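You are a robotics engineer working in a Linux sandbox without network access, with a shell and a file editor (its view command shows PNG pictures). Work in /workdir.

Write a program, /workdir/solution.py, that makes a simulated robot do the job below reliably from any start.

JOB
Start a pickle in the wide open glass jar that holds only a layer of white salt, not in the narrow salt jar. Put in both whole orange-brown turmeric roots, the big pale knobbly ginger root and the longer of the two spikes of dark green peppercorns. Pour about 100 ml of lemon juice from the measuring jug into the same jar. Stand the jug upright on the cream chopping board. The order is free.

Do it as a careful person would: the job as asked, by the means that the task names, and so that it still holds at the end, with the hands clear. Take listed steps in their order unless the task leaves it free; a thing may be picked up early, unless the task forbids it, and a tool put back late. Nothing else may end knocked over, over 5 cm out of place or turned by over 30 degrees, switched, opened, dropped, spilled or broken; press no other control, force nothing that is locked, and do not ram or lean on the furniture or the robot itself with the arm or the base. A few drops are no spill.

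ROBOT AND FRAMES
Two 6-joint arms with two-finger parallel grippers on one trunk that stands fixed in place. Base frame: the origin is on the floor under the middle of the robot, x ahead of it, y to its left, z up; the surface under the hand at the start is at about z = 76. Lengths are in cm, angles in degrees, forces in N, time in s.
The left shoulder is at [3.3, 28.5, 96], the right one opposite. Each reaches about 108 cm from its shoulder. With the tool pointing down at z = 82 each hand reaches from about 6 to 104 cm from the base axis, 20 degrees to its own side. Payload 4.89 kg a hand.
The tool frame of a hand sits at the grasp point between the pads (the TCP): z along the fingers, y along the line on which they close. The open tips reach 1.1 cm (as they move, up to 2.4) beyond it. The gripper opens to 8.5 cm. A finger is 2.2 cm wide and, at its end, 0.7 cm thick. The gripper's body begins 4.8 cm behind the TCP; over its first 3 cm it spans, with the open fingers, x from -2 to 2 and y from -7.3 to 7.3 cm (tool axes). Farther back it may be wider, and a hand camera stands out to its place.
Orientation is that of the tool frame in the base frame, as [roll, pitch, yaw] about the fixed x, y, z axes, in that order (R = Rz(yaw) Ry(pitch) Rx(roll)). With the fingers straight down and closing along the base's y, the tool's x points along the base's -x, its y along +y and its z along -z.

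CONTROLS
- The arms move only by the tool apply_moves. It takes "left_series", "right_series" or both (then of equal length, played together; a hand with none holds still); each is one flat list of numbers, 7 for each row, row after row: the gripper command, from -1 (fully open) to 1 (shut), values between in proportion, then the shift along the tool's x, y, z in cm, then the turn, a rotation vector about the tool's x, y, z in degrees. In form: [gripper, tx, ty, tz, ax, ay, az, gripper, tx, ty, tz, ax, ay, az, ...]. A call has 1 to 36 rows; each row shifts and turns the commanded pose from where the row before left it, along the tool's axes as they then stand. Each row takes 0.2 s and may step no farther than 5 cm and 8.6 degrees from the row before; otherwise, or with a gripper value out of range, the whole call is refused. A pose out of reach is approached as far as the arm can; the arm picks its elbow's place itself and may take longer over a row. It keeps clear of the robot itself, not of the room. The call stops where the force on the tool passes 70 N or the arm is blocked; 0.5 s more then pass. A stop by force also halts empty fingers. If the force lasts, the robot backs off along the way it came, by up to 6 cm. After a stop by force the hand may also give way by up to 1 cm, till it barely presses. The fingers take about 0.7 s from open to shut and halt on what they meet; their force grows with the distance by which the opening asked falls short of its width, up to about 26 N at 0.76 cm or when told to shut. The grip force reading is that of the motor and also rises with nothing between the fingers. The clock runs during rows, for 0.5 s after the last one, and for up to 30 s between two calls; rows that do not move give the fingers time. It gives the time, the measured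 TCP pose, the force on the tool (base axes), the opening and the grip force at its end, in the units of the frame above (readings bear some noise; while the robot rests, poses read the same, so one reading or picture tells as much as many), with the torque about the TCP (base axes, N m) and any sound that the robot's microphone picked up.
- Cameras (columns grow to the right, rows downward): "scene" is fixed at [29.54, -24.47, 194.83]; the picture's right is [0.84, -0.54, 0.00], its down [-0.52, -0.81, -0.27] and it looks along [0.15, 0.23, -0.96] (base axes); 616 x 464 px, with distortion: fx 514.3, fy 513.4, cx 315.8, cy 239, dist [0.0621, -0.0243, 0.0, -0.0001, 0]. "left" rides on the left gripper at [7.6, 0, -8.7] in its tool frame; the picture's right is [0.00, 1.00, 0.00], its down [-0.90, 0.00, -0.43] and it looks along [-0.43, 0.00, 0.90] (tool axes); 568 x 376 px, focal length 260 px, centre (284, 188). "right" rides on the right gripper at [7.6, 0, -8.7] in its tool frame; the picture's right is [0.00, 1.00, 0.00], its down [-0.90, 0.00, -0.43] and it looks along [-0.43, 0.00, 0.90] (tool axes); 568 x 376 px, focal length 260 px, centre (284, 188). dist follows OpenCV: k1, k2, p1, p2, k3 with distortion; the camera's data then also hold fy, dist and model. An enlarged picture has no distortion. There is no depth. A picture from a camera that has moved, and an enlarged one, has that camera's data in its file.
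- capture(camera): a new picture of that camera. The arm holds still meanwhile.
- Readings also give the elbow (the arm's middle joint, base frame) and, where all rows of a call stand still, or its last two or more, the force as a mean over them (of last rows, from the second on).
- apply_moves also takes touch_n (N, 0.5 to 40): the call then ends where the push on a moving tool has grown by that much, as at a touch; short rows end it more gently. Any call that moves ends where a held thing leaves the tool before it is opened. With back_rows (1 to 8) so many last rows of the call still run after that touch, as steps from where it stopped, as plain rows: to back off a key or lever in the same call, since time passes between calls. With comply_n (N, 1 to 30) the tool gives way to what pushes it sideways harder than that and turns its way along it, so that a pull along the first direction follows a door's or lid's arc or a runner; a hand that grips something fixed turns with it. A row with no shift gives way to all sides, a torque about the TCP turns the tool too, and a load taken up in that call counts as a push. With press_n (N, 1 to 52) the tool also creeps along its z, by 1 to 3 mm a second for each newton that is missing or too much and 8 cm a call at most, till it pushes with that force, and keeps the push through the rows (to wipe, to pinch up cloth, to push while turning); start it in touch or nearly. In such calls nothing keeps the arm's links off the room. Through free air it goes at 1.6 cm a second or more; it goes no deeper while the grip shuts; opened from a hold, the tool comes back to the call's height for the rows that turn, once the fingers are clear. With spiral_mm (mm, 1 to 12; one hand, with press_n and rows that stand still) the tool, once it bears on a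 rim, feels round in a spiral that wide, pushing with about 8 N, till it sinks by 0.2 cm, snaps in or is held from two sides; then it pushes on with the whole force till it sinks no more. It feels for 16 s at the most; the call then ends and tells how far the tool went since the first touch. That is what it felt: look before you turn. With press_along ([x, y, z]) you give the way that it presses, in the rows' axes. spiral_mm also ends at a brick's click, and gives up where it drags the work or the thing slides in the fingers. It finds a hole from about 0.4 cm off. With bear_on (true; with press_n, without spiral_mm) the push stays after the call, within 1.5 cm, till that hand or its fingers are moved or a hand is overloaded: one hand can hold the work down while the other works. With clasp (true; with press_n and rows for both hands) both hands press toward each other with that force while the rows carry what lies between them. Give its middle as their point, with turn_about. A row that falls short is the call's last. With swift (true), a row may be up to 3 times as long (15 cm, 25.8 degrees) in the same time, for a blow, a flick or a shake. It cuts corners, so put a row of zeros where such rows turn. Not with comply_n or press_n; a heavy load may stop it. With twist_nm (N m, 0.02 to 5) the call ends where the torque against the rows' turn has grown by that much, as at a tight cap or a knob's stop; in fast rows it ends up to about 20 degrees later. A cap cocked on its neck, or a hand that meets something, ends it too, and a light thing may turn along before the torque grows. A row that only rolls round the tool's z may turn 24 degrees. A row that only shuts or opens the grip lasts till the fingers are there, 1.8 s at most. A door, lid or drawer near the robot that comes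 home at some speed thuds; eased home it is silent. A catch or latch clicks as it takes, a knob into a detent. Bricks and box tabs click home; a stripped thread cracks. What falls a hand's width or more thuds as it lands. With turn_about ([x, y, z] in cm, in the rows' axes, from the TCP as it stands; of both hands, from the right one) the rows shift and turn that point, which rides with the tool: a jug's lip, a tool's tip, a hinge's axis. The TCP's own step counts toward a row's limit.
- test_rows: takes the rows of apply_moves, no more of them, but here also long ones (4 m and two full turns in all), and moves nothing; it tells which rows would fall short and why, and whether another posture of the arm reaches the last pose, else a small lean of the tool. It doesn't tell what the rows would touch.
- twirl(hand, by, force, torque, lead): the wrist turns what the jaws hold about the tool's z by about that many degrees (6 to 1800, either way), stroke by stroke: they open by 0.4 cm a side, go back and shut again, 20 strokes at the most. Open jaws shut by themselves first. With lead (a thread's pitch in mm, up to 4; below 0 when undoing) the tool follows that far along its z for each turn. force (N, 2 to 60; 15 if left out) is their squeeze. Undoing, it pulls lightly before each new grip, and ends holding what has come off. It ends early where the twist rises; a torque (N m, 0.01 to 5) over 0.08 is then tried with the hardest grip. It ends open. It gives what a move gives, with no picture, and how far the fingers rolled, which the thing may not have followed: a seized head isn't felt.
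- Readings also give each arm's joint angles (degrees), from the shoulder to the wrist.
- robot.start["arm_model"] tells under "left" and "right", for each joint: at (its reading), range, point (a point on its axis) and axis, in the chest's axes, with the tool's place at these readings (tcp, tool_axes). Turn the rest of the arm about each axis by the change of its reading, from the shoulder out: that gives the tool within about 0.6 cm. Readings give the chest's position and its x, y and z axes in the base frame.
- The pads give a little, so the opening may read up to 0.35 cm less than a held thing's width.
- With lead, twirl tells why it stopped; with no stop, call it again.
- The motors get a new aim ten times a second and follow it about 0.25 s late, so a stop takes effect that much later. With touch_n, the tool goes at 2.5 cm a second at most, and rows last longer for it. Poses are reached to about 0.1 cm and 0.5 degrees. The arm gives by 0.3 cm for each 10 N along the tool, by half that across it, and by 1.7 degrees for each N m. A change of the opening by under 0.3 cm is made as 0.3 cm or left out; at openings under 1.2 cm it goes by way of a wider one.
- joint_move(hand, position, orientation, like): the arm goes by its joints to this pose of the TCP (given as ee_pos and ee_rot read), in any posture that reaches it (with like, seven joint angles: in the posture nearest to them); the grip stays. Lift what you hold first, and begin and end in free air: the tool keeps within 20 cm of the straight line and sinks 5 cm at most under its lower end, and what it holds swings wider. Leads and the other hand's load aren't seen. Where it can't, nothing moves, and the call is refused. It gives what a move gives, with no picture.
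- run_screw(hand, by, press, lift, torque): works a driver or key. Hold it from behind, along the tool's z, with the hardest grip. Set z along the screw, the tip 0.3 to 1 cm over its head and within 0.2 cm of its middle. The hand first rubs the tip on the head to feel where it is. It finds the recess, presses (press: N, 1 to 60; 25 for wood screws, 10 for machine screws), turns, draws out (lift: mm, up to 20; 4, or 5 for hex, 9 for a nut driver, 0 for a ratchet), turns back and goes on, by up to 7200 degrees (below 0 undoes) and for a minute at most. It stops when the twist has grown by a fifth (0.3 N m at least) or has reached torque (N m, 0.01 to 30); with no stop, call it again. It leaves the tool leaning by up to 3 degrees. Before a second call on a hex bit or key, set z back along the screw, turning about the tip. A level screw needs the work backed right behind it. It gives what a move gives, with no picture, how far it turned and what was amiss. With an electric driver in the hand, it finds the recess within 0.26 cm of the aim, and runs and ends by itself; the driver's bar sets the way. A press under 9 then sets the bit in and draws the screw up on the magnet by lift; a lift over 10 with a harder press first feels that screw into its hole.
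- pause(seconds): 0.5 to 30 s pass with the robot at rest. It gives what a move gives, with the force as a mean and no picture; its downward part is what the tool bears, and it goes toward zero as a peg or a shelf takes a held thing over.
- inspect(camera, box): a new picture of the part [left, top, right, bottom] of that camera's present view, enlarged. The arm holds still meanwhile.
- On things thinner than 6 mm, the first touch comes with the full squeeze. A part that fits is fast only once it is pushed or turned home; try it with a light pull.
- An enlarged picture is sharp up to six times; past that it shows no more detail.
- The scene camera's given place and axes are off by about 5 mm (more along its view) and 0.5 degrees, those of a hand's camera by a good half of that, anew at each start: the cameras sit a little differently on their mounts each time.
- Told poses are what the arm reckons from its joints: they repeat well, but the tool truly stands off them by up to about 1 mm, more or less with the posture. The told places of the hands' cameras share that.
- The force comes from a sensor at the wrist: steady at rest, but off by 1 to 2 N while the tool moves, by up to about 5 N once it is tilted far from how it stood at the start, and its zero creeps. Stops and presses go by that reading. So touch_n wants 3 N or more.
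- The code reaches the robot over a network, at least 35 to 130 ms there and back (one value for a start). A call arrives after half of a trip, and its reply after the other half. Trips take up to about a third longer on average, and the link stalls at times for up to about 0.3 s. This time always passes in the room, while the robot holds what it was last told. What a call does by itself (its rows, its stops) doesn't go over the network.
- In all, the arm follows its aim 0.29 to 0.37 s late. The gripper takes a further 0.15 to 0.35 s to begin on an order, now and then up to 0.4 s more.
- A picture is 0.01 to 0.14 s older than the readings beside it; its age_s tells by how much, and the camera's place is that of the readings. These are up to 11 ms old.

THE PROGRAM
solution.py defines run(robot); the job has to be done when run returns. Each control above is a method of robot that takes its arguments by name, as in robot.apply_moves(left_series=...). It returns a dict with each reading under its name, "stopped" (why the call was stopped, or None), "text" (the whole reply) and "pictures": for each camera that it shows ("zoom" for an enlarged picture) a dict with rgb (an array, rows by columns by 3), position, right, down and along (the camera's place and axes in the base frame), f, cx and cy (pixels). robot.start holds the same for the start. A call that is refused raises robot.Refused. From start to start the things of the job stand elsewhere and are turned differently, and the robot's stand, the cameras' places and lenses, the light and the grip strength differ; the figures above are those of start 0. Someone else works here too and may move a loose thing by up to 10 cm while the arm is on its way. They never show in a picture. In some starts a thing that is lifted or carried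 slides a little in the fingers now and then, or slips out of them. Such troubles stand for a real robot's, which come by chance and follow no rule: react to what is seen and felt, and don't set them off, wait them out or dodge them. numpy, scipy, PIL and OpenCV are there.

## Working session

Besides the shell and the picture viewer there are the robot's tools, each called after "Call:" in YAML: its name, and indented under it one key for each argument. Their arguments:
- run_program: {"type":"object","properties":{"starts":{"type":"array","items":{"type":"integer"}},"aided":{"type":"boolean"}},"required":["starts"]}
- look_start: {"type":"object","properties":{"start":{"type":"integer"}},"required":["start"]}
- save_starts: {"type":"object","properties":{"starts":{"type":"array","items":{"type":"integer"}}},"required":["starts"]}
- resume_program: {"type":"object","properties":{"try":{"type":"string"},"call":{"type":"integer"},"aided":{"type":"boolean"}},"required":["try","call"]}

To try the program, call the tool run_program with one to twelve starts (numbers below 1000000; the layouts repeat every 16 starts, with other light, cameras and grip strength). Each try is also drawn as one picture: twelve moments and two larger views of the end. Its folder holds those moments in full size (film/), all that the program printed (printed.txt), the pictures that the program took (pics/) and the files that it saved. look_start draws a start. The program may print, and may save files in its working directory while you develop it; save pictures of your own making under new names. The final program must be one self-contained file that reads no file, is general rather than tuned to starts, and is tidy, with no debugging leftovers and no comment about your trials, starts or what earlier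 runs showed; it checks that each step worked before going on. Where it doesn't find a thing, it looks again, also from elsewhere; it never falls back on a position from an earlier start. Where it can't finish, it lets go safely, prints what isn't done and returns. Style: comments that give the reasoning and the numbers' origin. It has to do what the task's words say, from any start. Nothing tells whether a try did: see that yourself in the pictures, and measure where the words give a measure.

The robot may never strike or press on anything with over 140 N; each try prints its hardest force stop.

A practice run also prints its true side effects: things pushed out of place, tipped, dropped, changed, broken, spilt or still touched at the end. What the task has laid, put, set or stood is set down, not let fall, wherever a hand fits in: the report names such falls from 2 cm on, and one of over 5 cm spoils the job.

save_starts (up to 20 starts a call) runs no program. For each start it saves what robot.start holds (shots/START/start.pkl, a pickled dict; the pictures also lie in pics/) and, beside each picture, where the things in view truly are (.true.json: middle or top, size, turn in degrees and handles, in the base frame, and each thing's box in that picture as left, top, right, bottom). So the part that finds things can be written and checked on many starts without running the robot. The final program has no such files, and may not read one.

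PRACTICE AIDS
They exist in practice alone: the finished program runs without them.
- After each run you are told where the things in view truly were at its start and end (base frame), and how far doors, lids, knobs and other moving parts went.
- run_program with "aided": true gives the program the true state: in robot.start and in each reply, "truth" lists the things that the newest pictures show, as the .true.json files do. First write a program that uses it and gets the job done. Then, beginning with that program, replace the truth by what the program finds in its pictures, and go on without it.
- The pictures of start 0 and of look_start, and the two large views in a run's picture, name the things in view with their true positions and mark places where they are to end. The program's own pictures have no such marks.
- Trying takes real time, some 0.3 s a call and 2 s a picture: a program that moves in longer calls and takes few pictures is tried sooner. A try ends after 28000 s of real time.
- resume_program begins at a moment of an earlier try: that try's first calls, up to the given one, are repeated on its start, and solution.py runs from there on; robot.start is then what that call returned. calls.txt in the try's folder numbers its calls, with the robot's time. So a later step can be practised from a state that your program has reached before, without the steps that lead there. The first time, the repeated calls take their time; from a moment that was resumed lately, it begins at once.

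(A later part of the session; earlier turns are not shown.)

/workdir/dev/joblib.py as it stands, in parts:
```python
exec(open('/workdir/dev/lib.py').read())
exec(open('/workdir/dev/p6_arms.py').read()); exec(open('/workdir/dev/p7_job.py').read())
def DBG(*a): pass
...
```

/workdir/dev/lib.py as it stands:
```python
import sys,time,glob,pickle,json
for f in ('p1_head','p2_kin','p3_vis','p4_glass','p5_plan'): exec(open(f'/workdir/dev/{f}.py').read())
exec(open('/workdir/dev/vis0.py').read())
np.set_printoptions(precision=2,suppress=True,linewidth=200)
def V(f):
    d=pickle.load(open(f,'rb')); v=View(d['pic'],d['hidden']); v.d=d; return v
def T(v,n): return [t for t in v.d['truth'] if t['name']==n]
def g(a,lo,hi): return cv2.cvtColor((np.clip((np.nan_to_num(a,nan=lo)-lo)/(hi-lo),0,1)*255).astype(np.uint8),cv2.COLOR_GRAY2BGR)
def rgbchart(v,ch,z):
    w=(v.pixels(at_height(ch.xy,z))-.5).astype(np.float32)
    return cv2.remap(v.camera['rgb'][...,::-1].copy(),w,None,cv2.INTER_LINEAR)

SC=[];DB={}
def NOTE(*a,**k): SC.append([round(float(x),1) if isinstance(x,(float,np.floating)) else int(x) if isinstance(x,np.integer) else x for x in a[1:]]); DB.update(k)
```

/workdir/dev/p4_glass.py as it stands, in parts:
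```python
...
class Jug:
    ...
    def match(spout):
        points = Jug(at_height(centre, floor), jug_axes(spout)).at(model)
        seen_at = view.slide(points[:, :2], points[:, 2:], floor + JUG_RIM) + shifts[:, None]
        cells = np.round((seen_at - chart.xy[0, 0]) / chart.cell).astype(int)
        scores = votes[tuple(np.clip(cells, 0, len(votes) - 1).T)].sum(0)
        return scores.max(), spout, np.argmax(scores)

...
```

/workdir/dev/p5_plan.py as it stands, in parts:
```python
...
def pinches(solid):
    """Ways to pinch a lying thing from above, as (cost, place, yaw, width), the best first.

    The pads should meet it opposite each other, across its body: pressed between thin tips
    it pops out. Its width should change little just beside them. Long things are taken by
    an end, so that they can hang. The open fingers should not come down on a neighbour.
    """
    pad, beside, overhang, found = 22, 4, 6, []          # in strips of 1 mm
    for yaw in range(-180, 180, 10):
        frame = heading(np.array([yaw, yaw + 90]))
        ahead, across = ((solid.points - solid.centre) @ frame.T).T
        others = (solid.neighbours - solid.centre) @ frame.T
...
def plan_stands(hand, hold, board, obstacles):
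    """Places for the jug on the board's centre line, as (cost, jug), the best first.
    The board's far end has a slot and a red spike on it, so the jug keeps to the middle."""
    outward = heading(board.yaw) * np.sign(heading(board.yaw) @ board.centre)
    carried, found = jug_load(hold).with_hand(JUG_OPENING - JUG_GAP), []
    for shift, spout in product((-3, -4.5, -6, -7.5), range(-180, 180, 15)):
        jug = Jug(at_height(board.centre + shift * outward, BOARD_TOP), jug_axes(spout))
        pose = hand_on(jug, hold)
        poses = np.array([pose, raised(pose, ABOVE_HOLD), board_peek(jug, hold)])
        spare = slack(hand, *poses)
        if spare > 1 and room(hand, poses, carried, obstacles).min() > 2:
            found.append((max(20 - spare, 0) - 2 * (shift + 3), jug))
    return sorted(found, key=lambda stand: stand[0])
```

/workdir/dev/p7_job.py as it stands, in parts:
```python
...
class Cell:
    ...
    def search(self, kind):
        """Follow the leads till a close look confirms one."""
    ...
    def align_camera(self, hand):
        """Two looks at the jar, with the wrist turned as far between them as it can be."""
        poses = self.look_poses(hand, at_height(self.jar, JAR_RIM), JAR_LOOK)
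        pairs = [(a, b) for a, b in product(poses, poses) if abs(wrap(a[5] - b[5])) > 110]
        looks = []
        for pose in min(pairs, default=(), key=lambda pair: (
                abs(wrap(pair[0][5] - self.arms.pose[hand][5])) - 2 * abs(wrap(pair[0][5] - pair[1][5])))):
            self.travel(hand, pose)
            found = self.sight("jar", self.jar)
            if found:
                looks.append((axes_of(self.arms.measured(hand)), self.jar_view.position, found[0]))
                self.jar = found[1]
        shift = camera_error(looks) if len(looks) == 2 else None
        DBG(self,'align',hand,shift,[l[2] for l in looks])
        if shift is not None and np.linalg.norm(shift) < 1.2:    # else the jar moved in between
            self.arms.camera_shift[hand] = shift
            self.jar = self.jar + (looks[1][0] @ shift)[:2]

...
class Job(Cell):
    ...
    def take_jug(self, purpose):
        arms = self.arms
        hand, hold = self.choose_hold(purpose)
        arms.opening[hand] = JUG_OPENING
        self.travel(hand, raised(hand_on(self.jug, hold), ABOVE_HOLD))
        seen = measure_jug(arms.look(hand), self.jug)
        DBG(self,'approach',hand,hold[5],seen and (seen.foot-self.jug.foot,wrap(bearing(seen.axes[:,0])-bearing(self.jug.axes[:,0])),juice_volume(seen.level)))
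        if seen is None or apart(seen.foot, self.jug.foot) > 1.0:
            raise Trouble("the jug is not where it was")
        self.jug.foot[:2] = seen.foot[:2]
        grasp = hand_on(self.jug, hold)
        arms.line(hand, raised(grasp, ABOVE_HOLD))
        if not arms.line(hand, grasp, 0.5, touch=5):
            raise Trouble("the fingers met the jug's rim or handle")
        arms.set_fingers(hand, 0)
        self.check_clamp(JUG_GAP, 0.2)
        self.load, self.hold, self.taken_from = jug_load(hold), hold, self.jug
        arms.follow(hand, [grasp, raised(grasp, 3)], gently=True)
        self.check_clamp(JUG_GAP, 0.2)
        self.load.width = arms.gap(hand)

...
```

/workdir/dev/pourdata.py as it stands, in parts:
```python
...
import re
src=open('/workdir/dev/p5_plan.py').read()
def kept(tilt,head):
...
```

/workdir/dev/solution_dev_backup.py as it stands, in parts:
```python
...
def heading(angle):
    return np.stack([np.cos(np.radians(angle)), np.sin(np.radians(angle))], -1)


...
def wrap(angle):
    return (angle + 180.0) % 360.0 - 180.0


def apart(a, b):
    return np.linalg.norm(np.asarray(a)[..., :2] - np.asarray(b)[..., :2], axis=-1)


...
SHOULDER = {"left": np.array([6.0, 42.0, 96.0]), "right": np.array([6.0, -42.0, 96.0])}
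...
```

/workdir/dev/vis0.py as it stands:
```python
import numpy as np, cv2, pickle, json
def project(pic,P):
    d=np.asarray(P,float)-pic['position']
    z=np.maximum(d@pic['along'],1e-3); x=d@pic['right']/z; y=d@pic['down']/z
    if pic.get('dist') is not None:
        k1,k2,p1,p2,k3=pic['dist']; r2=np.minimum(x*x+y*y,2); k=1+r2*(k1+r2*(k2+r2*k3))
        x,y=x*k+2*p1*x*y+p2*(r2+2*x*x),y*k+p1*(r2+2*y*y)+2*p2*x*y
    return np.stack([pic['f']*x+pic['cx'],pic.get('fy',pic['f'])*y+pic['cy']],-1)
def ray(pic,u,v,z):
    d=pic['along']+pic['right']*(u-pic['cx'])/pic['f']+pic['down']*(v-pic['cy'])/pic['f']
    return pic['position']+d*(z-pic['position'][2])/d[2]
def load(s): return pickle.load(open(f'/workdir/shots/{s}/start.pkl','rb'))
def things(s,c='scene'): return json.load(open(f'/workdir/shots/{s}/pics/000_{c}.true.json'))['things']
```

```bash
cd /workdir && python3 - <<'EOF'
s=open('dev/p5_plan.py').read()
s=s.replace('''    The board's far end has a slot and a red spike on it, so the jug keeps to the middle."""''','''
    The board's far end has a slot and a red spike on it, so the jug keeps to the middle.
    Let go, it may rock and turn; within 90 cm of the shoulder its handle stays in reach.
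    """''').replace('''the best first.

    The board's''','''the best first.

    The board's''')
s=s.replace('''            found.append((max(20 - spare, 0) - 2 * (shift + 3), jug))
''','''            too_far = max(apart(jug.foot, SHOULDER[hand]) - 90, 0)
            found.append((max(20 - spare, 0) - 2 * (shift + 3) + 3 * too_far, jug))
''')
open('dev/p5_plan.py','w').write(s)
s=open('dev/p7_job.py').read()
s=s.replace("np.linalg.norm(shift) < 1.2:","np.linalg.norm(shift) < 1.5:")
open('dev/p7_job.py','w').write(s)
EOF
sed -n '/^def plan_stands/,$p' dev/p5_plan.py | head -8
cat > dev/gingerstat.py <<'EOF'
exec(open('/workdir/dev/lib.py').read())
import re,os
rows=[]
for f in sorted(glob.glob('runs/01[5-9]*/log.txt')+glob.glob('runs/02[5-9]*/log.txt')+glob.glob('runs/03*/log.txt')):
    st=int(f.split('start')[1].split('/')[0])%16
    t=[t for t in json.load(open(f'shots/{st}/pics/000_scene.true.json'))['things'] if t['name']=='ginger root'][0]
    L=open(f).read().split('\n'); k=0
    for i,l in enumerate(L):
        m=re.match(r'\[\d+\] pick ginger (\w+) \[(.*)\] (.*)',l)
        if not m: continue
        p=np.array(m[2].split(),float); k+=1
        R=heading(np.array([t['yaw'],t['yaw']+90])); loc=R@(p[:2]-t['centre'][:2])
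        nxt=' '.join(x.split('] ')[-1][:26] for x in L[i+1:i+4] if re.search('gripped|lifted|Trouble',x))
        rows.append((k,round(float(wrap(p[5]-t['yaw']))),loc.round(1),round(float(np.hypot(*p[3:5]))),m[3],f[5:16],nxt))
for r in sorted(rows,key=lambda r:(r[0]>1,r[1])): print(*r)
EOF
python3 dev/gingerstat.py
```

```text
def plan_stands(hand, hold, board, obstacles):
    """Places for the jug on the board's centre line, as (cost, jug), the best first.

    The board's far end has a slot and a red spike on it, so the jug keeps to the middle.
    Let go, it may rock and turn; within 90 cm of the shoulder its handle stays in reach.
    """
    outward = heading(board.yaw) * np.sign(heading(board.yaw) @ board.centre)
    carried, found = jug_load(hold).with_hand(JUG_OPENING - JUG_GAP), []
1 -180 [4.8 1.6] 0 2.98 015_start20 gripped 3.0 lifted 3.0
1 -180 [4.7 1.5] 0 2.92 015_start36 gripped 3.0 lifted 3.0
1 -180 [4.7 1.6] 0 2.94 025_start52 gripped 3.04 lifted 3.04
1 -179 [4.8 1.6] 0 2.88 026_start58 gripped 3.03 lifted 3.03
1 -177 [4.6 1.6] 0 3.04 015_start13 gripped 3.0 lifted 3.0
1 -177 [4.9 1.7] 0 3.04 015_start19 gripped 3.01 lifted 3.01
1 -177 [4.9 1.7] 0 3.15 025_start51 gripped 2.99 lifted 2.99
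1 -177 [4.6 1.3] 0 3.12 026_start61 gripped 3.04 lifted 3.04
1 -177 [4.7 1.6] 0 2.99 026_start67 gripped 3.01 lifted 3.01
1 -176 [4.5 1.6] 0 3.08 015_start16 gripped 3.04 lifted 3.04
1 -176 [4.  1.5] 0 3.02 015_start22 gripped 3.0 lifted 3.0
1 -176 [4.7 1.7] 0 2.99 015_start28 gripped 3.01 lifted 3.01
1 -176 [4.6 1.5] 0 3.15 019_start48 gripped 3.01 lifted 1.73 Trouble: the ginger turned
1 -176 [4.4 1.5] 0 3.05 025_start54 gripped 3.01 lifted 3.01
1 -176 [4.5 1.6] 0 3.07 026_start60 gripped 2.93 lifted 1.79 Trouble: the ginger turned
1 -175 [4.7 1.6] 0 3.0 015_start14 gripped 2.75 lifted 1.64 Trouble: the ginger turned
1 -175 [4.9 1.7] 0 2.93 019_start40 gripped 3.03 lifted 3.03
1 -175 [4.5 1.5] 0 3.05 019_start46 gripped 3.08 lifted 3.04
1 -175 [4.6 1.6] 0 2.95 026_start56 gripped 3.0 lifted 3.0
1 -175 [4.6 1.6] 0 3.11 026_start62 gripped 2.83 lifted 1.81 Trouble: the ginger turned
1 -174 [4.7 1.3] 0 2.95 015_start17 gripped 3.0 lifted 3.0
1 -174 [4.4 1.5] 0 2.96 015_start33 gripped 3.0 lifted 3.0
1 -174 [4.6 1.4] 0 2.97 019_start49 gripped 3.0 lifted 3.0
1 -171 [4.4 1.4] 0 3.1 015_start18 gripped 3.05 lifted 3.0
1 -166 [4.1 1.5] 0 2.98 015_start31 gripped 3.04 lifted 3.04
1 -166 [4.3 1.5] 0 2.98 019_start47 gripped 3.01 lifted 3.01
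1 -166 [4.3 1.6] 0 3.03 025_start47 gripped 3.01 lifted 3.01
1 -166 [4.3 1.4] 0 2.92 026_start63 gripped 3.04 lifted 2.99
1 173 [5.1 1.5] 0 3.07 019_start45 gripped 3.07 lifted 3.07
1 176 [4.6 1.6] 0 3.09 025_start53 gripped 3.05 lifted 3.05
1 177 [4.9 1.5] 0 2.87 019_start41 gripped 3.04 Trouble: the ginger did no
1 177 [4.9 1.4] 0 2.95 026_start57 gripped 2.93 lifted 1.72 Trouble: the ginger turned
1 179 [5.  1.5] 0 3.01 019_start43 gripped 2.99 lifted 2.99
1 179 [4.8 1.6] 0 3.0 025_start50 gripped 3.03 lifted 3.03
1 179 [4.4 1.4] 0 3.05 026_start59 gripped 3.05 lifted 3.05
1 179 [4.7 1.5] 0 2.97 026_start66 gripped 3.0 lifted 3.0
2 -175 [4.5 1.5] 0 3.09 019_start46 gripped 2.84 lifted 1.8 Trouble: the ginger turned
2 -174 [4.2 1.6] 0 3.03 025_start53 gripped 2.75 lifted 1.88 Trouble: the ginger turned
2 -153 [1.8 4.3] 0 2.94 019_start41 gripped 2.8 lifted 1.72 Trouble: the ginger turned
2 144 [4.3 0.5] 0 3.04 019_start48 gripped 3.01 lifted 3.01
2 145 [4.6 1. ] 0 3.04 015_start14 gripped 3.04 lifted 3.04
3 145 [4.3 0.3] 0 3.04 019_start46 gripped 3.08 lifted 3.08
2 147 [4.1 0.9] 0 2.92 026_start57 gripped 2.99 lifted 2.99
3 149 [3.5 0.8] 0 3.12 026_start59 Trouble: the fingers met s
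4 149 [3.4 0.8] 0 3.12 026_start59 gripped 3.05 lifted 3.05
2 154 [4.2 0.5] 0 2.98 026_start60 gripped 3.04 lifted 3.04
2 155 [4.5 0.7] 0 3.11 026_start62 gripped 3.04 lifted 3.04
3 156 [3.7 1.2] 0 2.95 025_start53 gripped 3.0 lifted 3.0
3 167 [1.8 3.6] 0 2.91 019_start41 gripped 3.0 lifted 3.0
2 179 [4.  1.3] 0 3.11 026_start59 gripped 2.93 lifted 1.8 Trouble: the ginger turned
```

```bash
cd /workdir && sed -i 's/apart(seen.foot, self.jug.foot) > 1.0/apart(seen.foot, self.jug.foot) > 1.5/' dev/p7_job.py; grep "sight off\|no sight" runs/026*/log.txt | cut -c6-120; grep -h "^\[.*low \|!! play" runs/026*/log.txt | grep -v "low [0-9.]* 0.0\|set_jug_down" | cut -c1-200
```

```text
026_start58/log.txt:[13]   no sight jar [ 20.2  -16.16] v 3 [('find_jar', 26, array([ 20.67, -16.98,   4.75])), ('f
026_start59/log.txt:[214]   no sight jar [64.99 26.03] v 23 [('find_jar', 35, array([66.11, 26.96,  5.18])), ('find
026_start59/log.txt:[565]   no sight board [80.   -6.75] v 84 []
026_start59/log.txt:[632]   no sight board [80.   -6.75] v 89 []
026_start66/log.txt:[123]   sight off spike [ 83.39 -14.66] [ 85.15 -17.2 ] v 16
  !! play 193.8 recover stopped in row 16 (right hand): the force on the tool changed by as much as was asked; the commanded pose now  [-0.04  0.01  2.29  0.14  0.01  0.2 ] [0.6, -0.3, -0.8] []
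  !! play 265.8 recover stopped in row 17 (left hand): the force on the tool changed by as much as was asked; the commanded pose now l [-0.04  0.    2.03  0.    0.   -0.1 ] [0.5, 0.9, 1.2] []
  !! play 299.6 take stopped in row 19 (left hand): the force on the tool changed by as much as was asked; the commanded pose now l [-0.01 -0.07  0.89 -0.15  0.13  0.2 ] [-0.4, 0.8, 0.2] []
  !! play 195.3 recover stopped in row 16 (left hand): the force on the tool changed by as much as was asked; the commanded pose now l [ 0.    0.05  2.39  0.06  0.13 -0.2 ] [-0.3, -0.8, 0.2] []
  !! play 205.9 recover stopped in row 17 (left hand): the force on the tool changed by as much as was asked; the commanded pose now l [-0.07  0.02  2.4   0.08  0.06  0.1 ] [0.7, 0.0, -1.2] []
```

View /workdir/runs/026_start63/film.png

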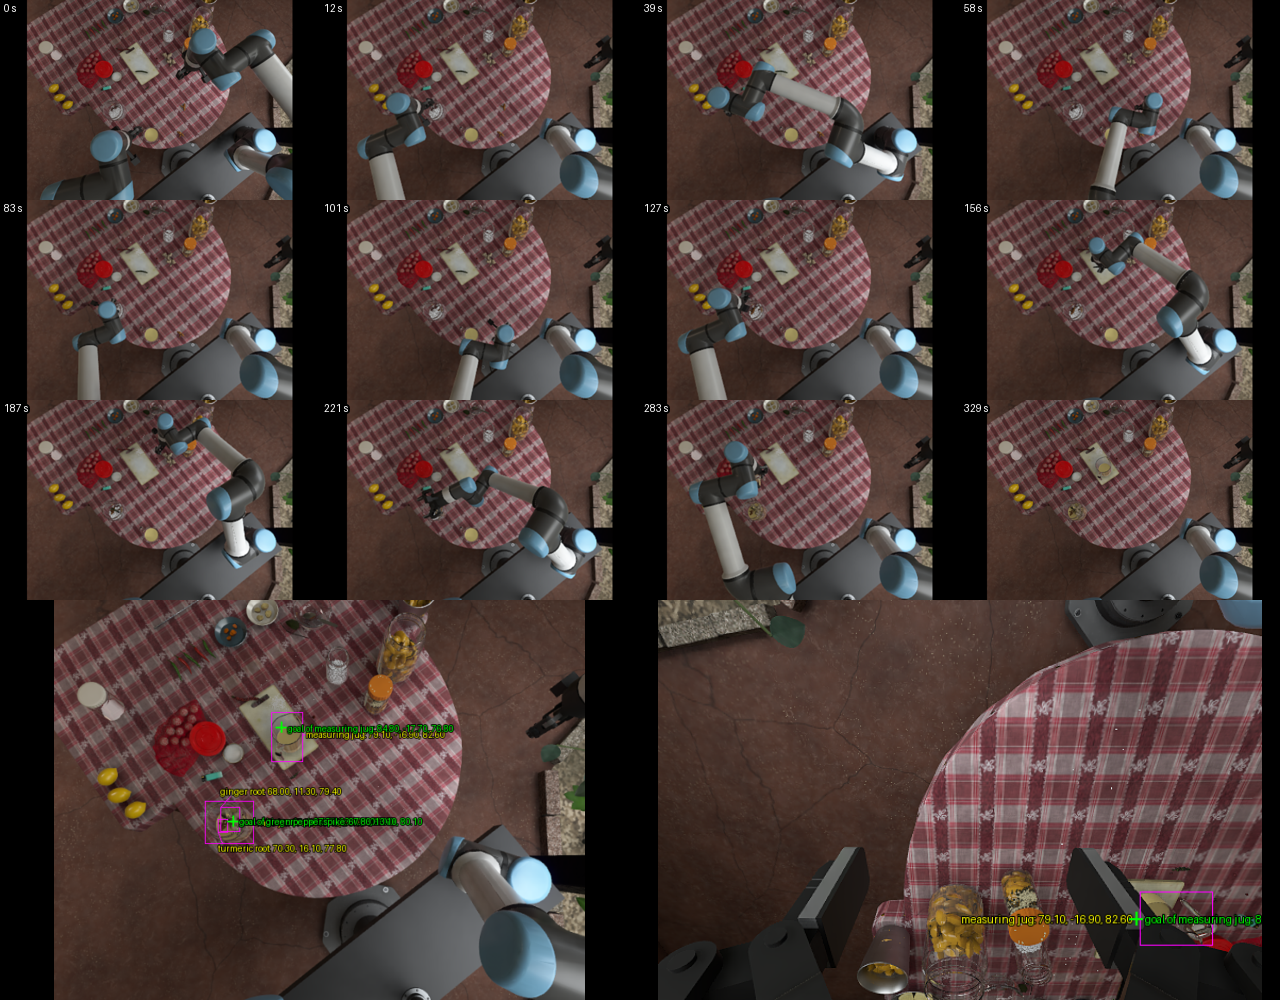

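```bash
cd /workdir && ls dev && cat dev/mk.sh && wc -l dev/p*.py && cat dev/p1_head.py dev/p2_kin.py
```

```text
apptest.py
base.py
closestat.py
dips.py
e1.py
e2.py
e3.py
e4.py
e5.py
exp1.py
exp2.py
exp3.py
exp4.py
falsetest.py
fdata.py
flow.py
gingerstat.py
held.py
held2.py
held3.py
inhand.py
joblib.py
kin_test.py
lib.py
mk.sh
mont.py
p1_head.py
p2_kin.py
p3_vis.py
p4_glass.py
p5_plan.py
p6_arms.py
p7_job.py
plantest.py
pourdata.py
pourtest.py
ringshow.py
ringstat.pkl
ringstat.py
routetest.py
salttest.py
scenetest.py
sheet.py
shim.py
solution_dev_backup.py
spiketest.py
t.py
t2.py
t3.py
turmtest.py
tv.py
vis0.py
vm.py
cd /workdir; cat dev/p1_head.py dev/p2_kin.py dev/p3_vis.py dev/p4_glass.py dev/p5_plan.py dev/p6_arms.py dev/p7_job.py "$@" > solution.py; python3 -m py_compile solution.py
   32 dev/p1_head.py
  226 dev/p2_kin.py
  224 dev/p3_vis.py
  194 dev/p4_glass.py
  267 dev/p5_plan.py
  101 dev/p6_arms.py
  560 dev/p7_job.py
   24 dev/plantest.py
   29 dev/pourdata.py
   26 dev/pourtest.py
 1683 total
"""Start a pickle: roots and pepper spike into the wide jar, 100 ml of juice after them,
then the jug onto the chopping board.

Lengths are in cm, angles in degrees. One arm works while the other is parked. The scene
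camera tells roughly where things are; the working hand's camera measures each of them
again just before it is touched, since it may have been moved in the meantime.
"""
from dataclasses import dataclass
from itertools import product

import cv2
import numpy as np
from scipy.optimize import least_squares
from scipy.spatial.transform import Rotation

# ------------------------------------------------------------------ sizes of the things
# Measured on side views of the things. Heights count from a thing's own foot.

TABLE = 76.0
BOARD_TOP = TABLE + 0.8
BOARD_SIZE = (27.4, 14.7)
JAR_RADIUS, JAR_MOUTH, JAR_RIM = 6.05, 5.05, TABLE + 15.2   # outside, inside the neck, top
JUG_FLOOR, JUG_RIM, JUG_RADIUS = 0.3, 11.5, 4.8
JUG_LIP, JUG_HANDLE = 5.6, 8.2      # from the axis to the spout's tip and the handle's back
THICKNESS = {"turmeric": 1.7, "spike": 1.2, "ginger": 2.9}

WANTED_ML = 100.0


class Trouble(Exception):
    """A step did not work; the text says what was seen or felt."""


# ------------------------------------------------------------------------------- poses
# A pose is [x, y, z, lean x, lean y, yaw]. The yaw is the heading of the tool's -x (away
# from its camera) with the fingers down; the lean then swings the fingers toward that
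# level direction. Such poses interpolate linearly, and a held jug stays upright at lean 0.

UP = np.array([0.0, 0.0, 1.0])
FINGERS_DOWN = np.diag([-1.0, 1.0, -1.0])


def heading(angle):
    return np.stack([np.cos(np.radians(angle)), np.sin(np.radians(angle))], -1)


def bearing(vector):
    return np.degrees(np.arctan2(vector[1], vector[0]))


def wrap(angle):
    return (angle + 180.0) % 360.0 - 180.0


def apart(a, b):
    return np.linalg.norm(np.asarray(a)[..., :2] - np.asarray(b)[..., :2], axis=-1)


def make_pose(xy, z, yaw, lean=(0.0, 0.0)):
    return np.array([xy[0], xy[1], z, lean[0], lean[1], yaw], float)


def raised(pose, by):
    return pose + [0, 0, by, 0, 0, 0]


def alike(a, b, cm, degrees):
    turned = max(apart(a[3:], b[3:]), abs(wrap(a[5] - b[5])))
    return np.linalg.norm(a[:3] - b[:3]) < cm and turned < degrees


def at_height(xy, z):
    return np.concatenate([xy, np.broadcast_to(z, np.shape(xy)[:-1])[..., None]], -1)


def axes_of(poses):
    """The tool's axes, as columns, for one pose or many."""
    zero = np.zeros_like(poses[..., 5])
    lean = Rotation.from_rotvec(np.stack([poses[..., 4], -poses[..., 3], zero], -1), degrees=True)
    yaw = Rotation.from_rotvec(np.stack([zero, zero, poses[..., 5]], -1), degrees=True)
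    return (lean * yaw).as_matrix() @ FINGERS_DOWN


def pose_from(position, axes):
    z = axes[:, 2]
    lean = z[:2] / max(np.hypot(*z[:2]), 1e-9) * np.degrees(np.arccos(np.clip(-z[2], -1, 1)))
    back = Rotation.from_rotvec([-lean[1], lean[0], 0], degrees=True).apply(-axes[:, 0])
    return make_pose(position, position[2], bearing(back), lean)


def to_base(poses, points):
    """Points given in the tool's frame, in the base frame."""
    return points @ np.swapaxes(axes_of(poses), -1, -2) + poses[..., None, :3]


def to_tool(pose, points):
    return (points - pose[:3]) @ axes_of(pose)


def along_path(waypoints, step, turn, eased=False):
    """Poses from the first waypoint to the last, at most step cm and turn degrees apart."""
    waypoints = np.array(waypoints)
    waypoints[:, 5] = np.unwrap(waypoints[:, 5], period=360)
    change = np.diff(waypoints, axis=0)
    turned = np.linalg.norm(change[:, 3:5], axis=1) + np.abs(change[:, 5])
    cost = np.maximum(np.linalg.norm(change[:, :3], axis=1) / step, turned / turn) + 1e-6
    marks = np.concatenate([[0], np.cumsum(cost)])
    ramp = np.array([0.1, 0.3, 0.5, 0.7, 0.9] if eased else [])     # a second up to speed
    cruise = np.ones(max(int(np.ceil(marks[-1] - 2 * ramp.sum())), 1))
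    done = np.cumsum(np.concatenate([[0], ramp, cruise, ramp[::-1]]))
    return np.stack([np.interp(done / done[-1] * marks[-1], marks, w) for w in waypoints.T], 1)


# ---------------------------------------------------------------------- reach and room
# Link lengths and joint ranges are those of robot.start["arm_model"]. The left arm is the
# mirror image of the right one.

HANDS = ("left", "right")
SHOULDER = {"left": np.array([6.0, 42.0, 96.0]), "right": np.array([6.0, -42.0, 96.0])}
UPPER_ARM, FOREARM, WRIST_SIDE, WRIST_LINK, HAND_LENGTH = 42.5, 39.2, 13.4, 10.0, 24.2
# The ranges less a margin, which also keeps off the stretched elbow and the straight wrist.
JOINT_LOW = np.array([-100, -70, 8, -55, 12, -170])
JOINT_HIGH = np.array([120, 100, 155, 262, 168, 170])
PARKED = {"left": make_pose((36, 62), 118, 0), "right": make_pose((36, -62), 118, 0)}
LINK_RADIUS = 6.0


def solve_arm(hand, poses):
    """Joint angles (NaN out of reach) and points along the arm, from the shoulder out."""
    mirror = np.array([1, -1 if hand == "left" else 1, 1])
    axes = axes_of(poses)
    x, z = axes[..., 0] * mirror, axes[..., 2] * mirror
    wrist = (poses[:, :3] - SHOULDER[hand]) * mirror - HAND_LENGTH * z

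    def dot(a, b):
        return np.sum(a * b, -1)

    with np.errstate(invalid="ignore"):
        q1 = np.arctan2(wrist[:, 1], wrist[:, 0]) - np.arcsin(WRIST_SIDE / apart(wrist, [0, 0]))
        out = at_height(heading(np.degrees(q1)), 0.0)
        side = np.cross(UP, out)
        pitch = np.arctan2(-dot(z, out), -z[:, 2])
        link = out * np.cos(pitch)[:, None] - UP * np.sin(pitch)[:, None]
        end = wrist - WRIST_LINK * link - WRIST_SIDE * side
        q3 = np.arccos((dot(end, end) - UPPER_ARM ** 2 - FOREARM ** 2) / (2 * UPPER_ARM * FOREARM))
    q2 = (np.arctan2(dot(end, out), end[:, 2])
          - np.arctan2(FOREARM * np.sin(q3), UPPER_ARM + FOREARM * np.cos(q3)))
    q5 = np.arccos(np.clip(dot(z, side), -1, 1))
    q6 = np.arctan2(dot(np.cross(x, link), z), -dot(link, x))
    elbow = UPPER_ARM * (out * np.sin(q2)[:, None] + UP * np.cos(q2)[:, None])
    points = [elbow * k + WRIST_SIDE * side for k in np.linspace(0, 1, 5)]
    points += [elbow + (end - elbow) * k for k in np.linspace(0, 1, 5)]
    points += [end + WRIST_SIDE * side, wrist]
    return (np.degrees(np.stack([q1, q2, q3, q2 + q3 - pitch, q5, q6], 1)),
            np.stack(points, 1) * mirror + SHOULDER[hand])


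def joint_slack(joints):
    """Degrees left to the nearest limit, pose by pose; negative out of reach."""
    return np.nan_to_num(np.minimum(joints - JOINT_LOW, JOINT_HIGH - joints).min(1), nan=-90.0)


def slack(hand, *poses):
    return joint_slack(solve_arm(hand, np.array(poses))[0]).min()


def first_in_reach(hand, poses):
    """The first of some poses at which the elbow is still well bent."""
    return poses[np.argmax(np.nan_to_num(solve_arm(hand, poses)[0][:, 2]) > JOINT_LOW[2] + 12)]


def leaning_out(hand, pose):
    """The pose with the fingers leant ever farther away from the shoulder, which adds reach."""
    outward = heading(bearing(pose[:3] - SHOULDER[hand]))
    return pose + np.arange(0, 55, 5)[:, None] * [0, 0, 0, *outward, 0]


def fingertip(gap):
    """How far the tips reach beyond the TCP: they swing forward as they close."""
    return np.interp(gap, [2.0, 3.5, 5.5, 8.5], [2.4, 2.3, 2.0, 1.1])


def hand_points(gap):
    """Points on the gripper's outline in the tool frame (measured with the other camera)."""
    half, tip = gap / 2, fingertip(gap)
    corners = np.array([[1.1, half + 0.7, tip], [1.1, half + 1.4, tip - 0.8],
                        [1.2, half + 1.4, tip - 4.0], [1.4, half + 3.1, tip - 4.9],
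                        [1.2, 6.3 + 0.2 * half, tip - 9.3]])
    finger = np.concatenate([np.linspace(a, b, 4) for a, b in zip(corners, corners[1:])])
    rings = [at_height(3.9 * heading(np.arange(0, 360, 45)), z) for z in (-10, -14, -18)]
    boxes = [[x, y, z] for y in (-1.7, 1.7)
             for x, z in ((-5.6, -8.3), (-5.6, -12.3), (6.3, -9.3), (8.8, -8.2), (10, -10.6))]
    palm = [[x, y, -4.8] for x in (-2, 2) for y in (-2, 0, 2)]
    return np.concatenate([finger * [i, j, 1] for i in (-1, 1) for j in (-1, 1)]
                          + rings + [boxes, palm])


def room(hand, poses, carried, obstacles):
    """Pose by pose, the least distance of the arm and of what it carries (points in the
    tool frame) from the obstacles (upright cylinders: x, y, radius, top) and the robot."""
    links = np.nan_to_num(solve_arm(hand, poses)[1])
    moving = to_base(poses, carried)
    points = np.concatenate([moving, links[:, 7:]], 1)
    radius = np.repeat([0.0, LINK_RADIUS], [moving.shape[1], links.shape[1] - 7])
    least = links[:, 7:, 2].min(1) - LINK_RADIUS - TABLE - 3     # low things lie about
    for x, y, size, top in obstacles:
        aside, above = apart(points, [x, y]) - size, points[..., 2] - top
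        distance = np.where((aside > 0) & (above > 0), np.hypot(aside, above),
                            np.maximum(aside, above))
        least = np.minimum(least, (distance - radius).min(1))
    other = HANDS[hand == "left"]
    idle = np.concatenate([solve_arm(other, PARKED[other][None])[1][0],
                           to_base(PARKED[other], np.outer([0, -8, -16], UP))])
    to_idle = np.linalg.norm(points[:, ::3, None] - idle, axis=-1).min((1, 2)) - 2 * LINK_RADIUS
    to_own = np.linalg.norm(moving[:, ::2, None] - links[:, None, :10], axis=-1).min((1, 2))
    to_trunk = moving[..., 0].min(1) - 12.0
    return np.min([least, to_idle, to_own - LINK_RADIUS, to_trunk], axis=0)


def find_route(hand, start, goal, carried, obstacles, upright=False, not_over=None):
    """Waypoints of a free way from start to goal, or None.

    A short way may be straight. A long one goes up till all that is carried is higher than
    the jar, wherever that now stands, and if need be higher still or round the side. The
    wrist turns whichever way its range allows.
    """
    cruise = JAR_RIM + 3 + start[2] - to_base(start, carried)[:, 2].min()
    detours = [distance * heading(bearing(goal - start) + angle)
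               for distance in (8, 16, 26) for angle in (90, -90, 45, -45, 135, -135)]
    turn = wrap(goal[5] - start[5])
    heights = [TABLE] * int(apart(start, goal) < 12) + [cruise, cruise + 7, cruise + 14]

    def lifted(pose, height):
        top = raised(pose, max(height - pose[2], 0))
        return first_in_reach(hand, np.linspace(top, pose, 12) if upright else leaning_out(hand, top))

    for detour, height, spin in product([(0, 0), *detours], heights,
                                        (turn, turn - np.copysign(360, turn))):
        end = np.append(goal[:5], start[5] + spin)
        middle = (start + end) / 2 + [*detour, 0, 0, 0, 0]
        between = (start, middle, end) if height > TABLE else (middle,)
        route = [start, *(lifted(pose, height) for pose in between), end]
        poses = along_path(route, 2.5, 8.0)
        joints = solve_arm(hand, poses)[0]
        spare = joint_slack(joints)
        if spare.min() < min(0, spare[0]) or not np.abs(np.diff(joints, axis=0)).max() < 25:
            continue
        free = room(hand, poses, carried, obstacles)
        if free[-1] < 0.3:
            return None
        if not_over is not None:
            free = np.minimum(free, apart(poses, not_over) - JUG_RADIUS)
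        # 3 cm of room on the way; near the ends no more than the ends have themselves.
        near = [f - 0.3 + 0.15 * np.linalg.norm(poses[:, :3] - p[:3], axis=1)
                for f, p in ((free[0], start), (free[-1], end))]
        if np.all(free >= np.minimum(3.0, np.minimum(*near))):
            return route
    return None
```

```bash
cd /workdir && cat dev/p3_vis.py
```

```text
# ------------------------------------------------------------------------------ seeing

YELLOW, RED, LIGHT = 0, 1, 2


class View:
    """A picture as three tints: log G/B (yellow), log R/G (red) and log G (light).

    The tints count from white. The cloth's red checks serve as the reference, which takes
    out the light and the camera's colour cast: they are 0.42 redder than white, 0.04 less
    yellow and 0.65 darker. What is out of sight or behind the fingers reads NaN.
    """

    def __init__(self, picture, hidden=()):
        self.camera = picture
        self.position = np.asarray(picture["position"], float)
        self.rgb = picture["rgb"].astype(np.float32)
        red, green, blue = cv2.split(np.log(cv2.GaussianBlur(self.rgb, (0, 0), 0.7) + 4))
        self.tints = np.dstack([green - blue, red - green, green])
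        pinkness = red - 2 * green + blue
        checks = (pinkness > 0.27) & (pinkness < 0.8) & (green > 3.2)
        if checks.mean() > 0.01:
            self.tints -= np.median(self.tints[checks], axis=0) - np.float32([-0.04, 0.42, -0.65])
        blind = np.zeros(green.shape, np.uint8)
        for points in hidden:
            cv2.fillConvexPoly(blind, cv2.convexHull(self.pixels(points).astype(np.int32)), 1)
        self.tints[blind > 0] = np.nan

    def pixels(self, points):
        camera, offset = self.camera, points - self.position
        depth = np.maximum(offset @ camera["along"], 0.5)
        x, y = offset @ camera["right"] / depth, offset @ camera["down"] / depth
        if camera.get("dist") is not None:
            k1, k2, p1, p2, k3 = camera["dist"]
            r2 = np.minimum(x * x + y * y, 1.5)
            k = 1 + r2 * (k1 + r2 * (k2 + r2 * k3))
            x, y = (x * k + 2 * p1 * x * y + p2 * (r2 + 2 * x * x),
                    y * k + 2 * p2 * x * y + p1 * (r2 + 2 * y * y))
        return np.stack([camera["f"] * x + camera["cx"],
                         camera.get("fy", camera["f"]) * y + camera["cy"]], -1)

    def sample(self, points):
        """The tints at a two-dimensional array of points."""
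        where = (self.pixels(points) - 0.5).astype(np.float32)
        return cv2.remap(self.tints, where, None, cv2.INTER_LINEAR, borderValue=(np.nan,) * 3)

    def slide(self, xy, z_from, z_to):
        """Where the line of sight through a point passes another height."""
        eye = self.position
        return eye[:2] + (xy - eye[:2]) * (eye[2] - z_to) / (eye[2] - z_from)


class Chart:
    """A view redrawn as seen from straight above, true to scale at one height."""

    def __init__(self, view, z, centre, half, cell):
        steps = np.arange(-half, half + cell / 2, cell)
        self.xy = np.stack(np.meshgrid(steps, steps, indexing="ij"), -1) + centre[:2]
        self.cell = cell
        self.yellow, self.red, self.light = cv2.split(view.sample(at_height(self.xy, z)))
        self.seen = np.isfinite(self.light)
        self.checks = (self.red - self.yellow > 0.27) & (self.red - self.yellow < 0.8)

    def disc(self, diameter):
        size = 2 * max(round(diameter / self.cell / 2), 1) + 1
        return cv2.getStructuringElement(cv2.MORPH_ELLIPSE, (size, size))

    def morph(self, mask, operation, diameter):
        return cv2.morphologyEx(mask.astype(np.uint8), operation, self.disc(diameter)) > 0

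    def dip(self, values, width):
        """How far values lie under their surroundings, in patches up to a width."""
        values = np.where(self.seen, values, np.float32(-9))
        return cv2.morphologyEx(values, cv2.MORPH_BLACKHAT, self.disc(width)) * self.seen

    def blobs(self, mask, smallest, largest):
        """The connected patches of a mask whose area in cm^2 lies in a range."""
        count, labels, stats, _ = cv2.connectedComponentsWithStats(mask.astype(np.uint8))
        return [labels == i for i in range(1, count)
                if smallest < stats[i, cv2.CC_STAT_AREA] * self.cell ** 2 < largest]

    def halo(self, blob, width):
        return self.morph(blob, cv2.MORPH_DILATE, 2 * width) & ~blob


def correlate(values, kernel):
    return cv2.filter2D(np.float32(values), -1, kernel, borderType=cv2.BORDER_CONSTANT)


@dataclass
class Board:
    centre: np.ndarray
    yaw: float

    def covers(self, xy, margin=0.0):
        local = (xy - self.centre) @ heading(np.array([self.yaw, self.yaw + 90])).T
        return np.all(np.abs(local) < np.array(BOARD_SIZE) / 2 + margin, axis=-1)


@dataclass
class Solid:
    """A root or the spike, lying: its area as seen from above and what it lies on."""
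    kind: str
    points: np.ndarray
    thick: np.ndarray       # which of the points belong to the body, not to a thin shoot
    floor: float
    neighbours: np.ndarray  # points of the roots close by

    @property
    def centre(self):
        return self.points.mean(0)


def find_board(view, centre, half):
    """Match a pale rectangle with cloth round it. Hidden parts count neither way, and what
    they leave open is settled in favour of the place given."""
    chart = Chart(view, BOARD_TOP, centre, half + 17, 0.25)
    pale = (chart.red < 0.1) & (chart.red > -0.2) & (chart.light > -0.8) & (chart.yellow < 0.36)
    pale &= (chart.yellow > 0.07) | chart.morph(pale, cv2.MORPH_OPEN, 6.0)
    vote = pale.astype(np.float32) - chart.checks
    steps = np.arange(-17, 17.1, chart.cell)
    grid = np.stack(np.meshgrid(steps, steps, indexing="ij"), -1)

    def match(yaw):
        board = Board(np.zeros(2), yaw)
        inside, out_to = board.covers(grid), board.covers(grid, 1.5)
        score = correlate(vote, (2.0 * inside - out_to) / inside.sum())
        score -= 0.02 * apart(chart.xy, centre) / half
        return score.max(), yaw, np.argmax(score)

    rough = max(map(match, range(0, 180, 6)))[1]
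    score, yaw, index = max(map(match, range(rough - 4, rough + 5)))
    return Board(chart.xy.reshape(-1, 2)[index], yaw) if score > 0.4 else None


# Area in cm^2 and length in cm. The short spike is 4 cm long, the wanted one 9 cm.
SOLID_SIZE = {"turmeric": (3.5, 14, 3.5, 7.5), "spike": (3.5, 17, 6.3, 12),
              "ginger": (22, 58, 8.5, 14)}


def coloured(chart, kind, on_board):
    """Where a chart has the colour of a kind. The board is as yellow as ginger, but greener."""
    yellow, red, light = chart.yellow, chart.red, chart.light
    if kind == "turmeric":
        mask = (yellow > 0.33) & (red > 0.17)
    elif kind == "spike":
        mask = (chart.dip(light - yellow, 2.6) > 0.5) & (red < 0.14) & (yellow > 0.08)
    else:
        mask = (yellow > 0.11) & (yellow < 0.45) & (red < 0.2) & (~on_board | (red > 0.06))
    # Nothing is as yellow as a lemon, but its shaded edge passes for any of the three.
    mask &= ~chart.morph(chart.morph(yellow > 1.0, cv2.MORPH_OPEN, 2.0), cv2.MORPH_DILATE, 3.0)
    return chart.morph(chart.morph(mask, cv2.MORPH_CLOSE, 0.4), cv2.MORPH_OPEN, 0.4)


def find_solids(view, kind, centre, half, board):
    """The things of a kind that lie on the cloth or the board, nearest to centre first."""
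    height = TABLE + THICKNESS[kind] / 2
    chart = Chart(view, height, centre, half + 6, 0.08 if half < 30 else 0.2)
    on_board = board.covers(view.slide(chart.xy, height, BOARD_TOP), 0.3)
    mask = coloured(chart, kind, on_board)
    roots = coloured(chart, "turmeric", on_board) | coloured(chart, "ginger", on_board)
    roots = chart.morph(roots, cv2.MORPH_OPEN, 0.8)
    smallest, largest, shortest, longest = SOLID_SIZE[kind]
    if half > 20:       # from afar, thin ends blur into the cloth
        smallest, shortest = 0.6 * smallest, 0.75 * shortest
    found = []
    for blob in chart.blobs(mask, smallest, largest):
        points = chart.xy[blob]
        length = 2 * cv2.minEnclosingCircle(points.astype(np.float32))[1]
        # Pickles, slices in dishes and the floor have like colours, but no cloth round them.
        around = chart.halo(blob, 2.0)
        on_table = np.mean((chart.checks | on_board)[around]) > 0.3
        if shortest < length < longest and on_table and chart.seen[chart.halo(blob, 0.3)].all():
            floor = BOARD_TOP if np.mean(on_board[blob]) > 0.4 else TABLE
            thick = chart.morph(blob, cv2.MORPH_OPEN, 0.65 * THICKNESS[kind])[blob]
            neighbours = chart.xy[roots & chart.halo(chart.morph(blob, cv2.MORPH_DILATE, 0.6), 3.5)]
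            points = view.slide(points, height, height + floor - TABLE)
            found.append(Solid(kind, points, thick, floor, neighbours[::4]))
    return sorted(found, key=lambda solid: apart(solid.centre, centre))


def newly_in_jar(before, after, kind, jar):
    """The area in cm^2 on the jar's floor that has taken on a kind's colour."""
    charts = [Chart(view, TABLE + 2.5, jar, 9, 0.08) for view in (before, after)]
    old, new = (coloured(chart, kind, np.False_) for chart in charts)
    return np.sum(new & ~old & (apart(charts[0].xy, jar) < JAR_RADIUS + 0.5)) * 0.08 ** 2


def find_juice(view, centre, half):
    """Rough places of the jug, from the pale yellow disc in it (lemons are far yellower)."""
    chart = Chart(view, TABLE + 5, centre, half + 6, 0.25)
    mask = (chart.yellow > 0.3) & (chart.yellow < 0.65) & (chart.red < 0.15) & (chart.light > -0.6)
    blobs = chart.blobs(chart.morph(mask, cv2.MORPH_OPEN, 3.0), 20, 110)
    return [chart.xy[blob].mean(0) for blob in sorted(blobs, key=np.sum, reverse=True)]


def find_salt(view, centre, half, board):
    """Rough places of jars with salt, the widest white patch first."""
    chart = Chart(view, TABLE + 1, centre, half + 6, 0.25)
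    white = (np.abs(chart.red) < 0.09) & (np.abs(chart.yellow) < 0.08) & (chart.light > -0.6)
    white &= ~board.covers(chart.xy, 1.0)
    solid = chart.morph(chart.morph(white, cv2.MORPH_CLOSE, 0.6), cv2.MORPH_OPEN, 4.0)
    blobs = [blob for blob in chart.blobs(solid, 20, 120)
             if np.mean(chart.checks[chart.halo(blob, 3.0)]) > 0.15]
    return [chart.xy[blob].mean(0) for blob in sorted(blobs, key=np.sum, reverse=True)]


def find_salt_jars(view, centre, board):
    """Those close to a place, as cylinders to keep off. Salt is grainy, a white lid is not."""
    return [(*place, 5.0, TABLE + 12.5) for place in find_salt(view, centre, 12, board)
            if np.nanstd(Chart(view, TABLE + 1, place, 1.5, 0.08).light) > 0.1]


def find_pickle_jars(view, centre, half):
    """Tall bystanders, by their orange lid or yellow filling, as cylinders to keep off."""
    chart = Chart(view, TABLE + 11, centre, half + 10, 0.25)
    mask = chart.morph(chart.morph(chart.yellow > 0.7, cv2.MORPH_CLOSE, 1.0), cv2.MORPH_OPEN, 3.0)
    cylinders = []
    for blob in chart.blobs(mask, 25, 400):
        middle, radius = cv2.minEnclosingCircle(chart.xy[blob].astype(np.float32))
        cylinders.append((*middle, radius + 1.0, TABLE + (21 if radius > 5.5 else 15)))
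    return cylinders
```

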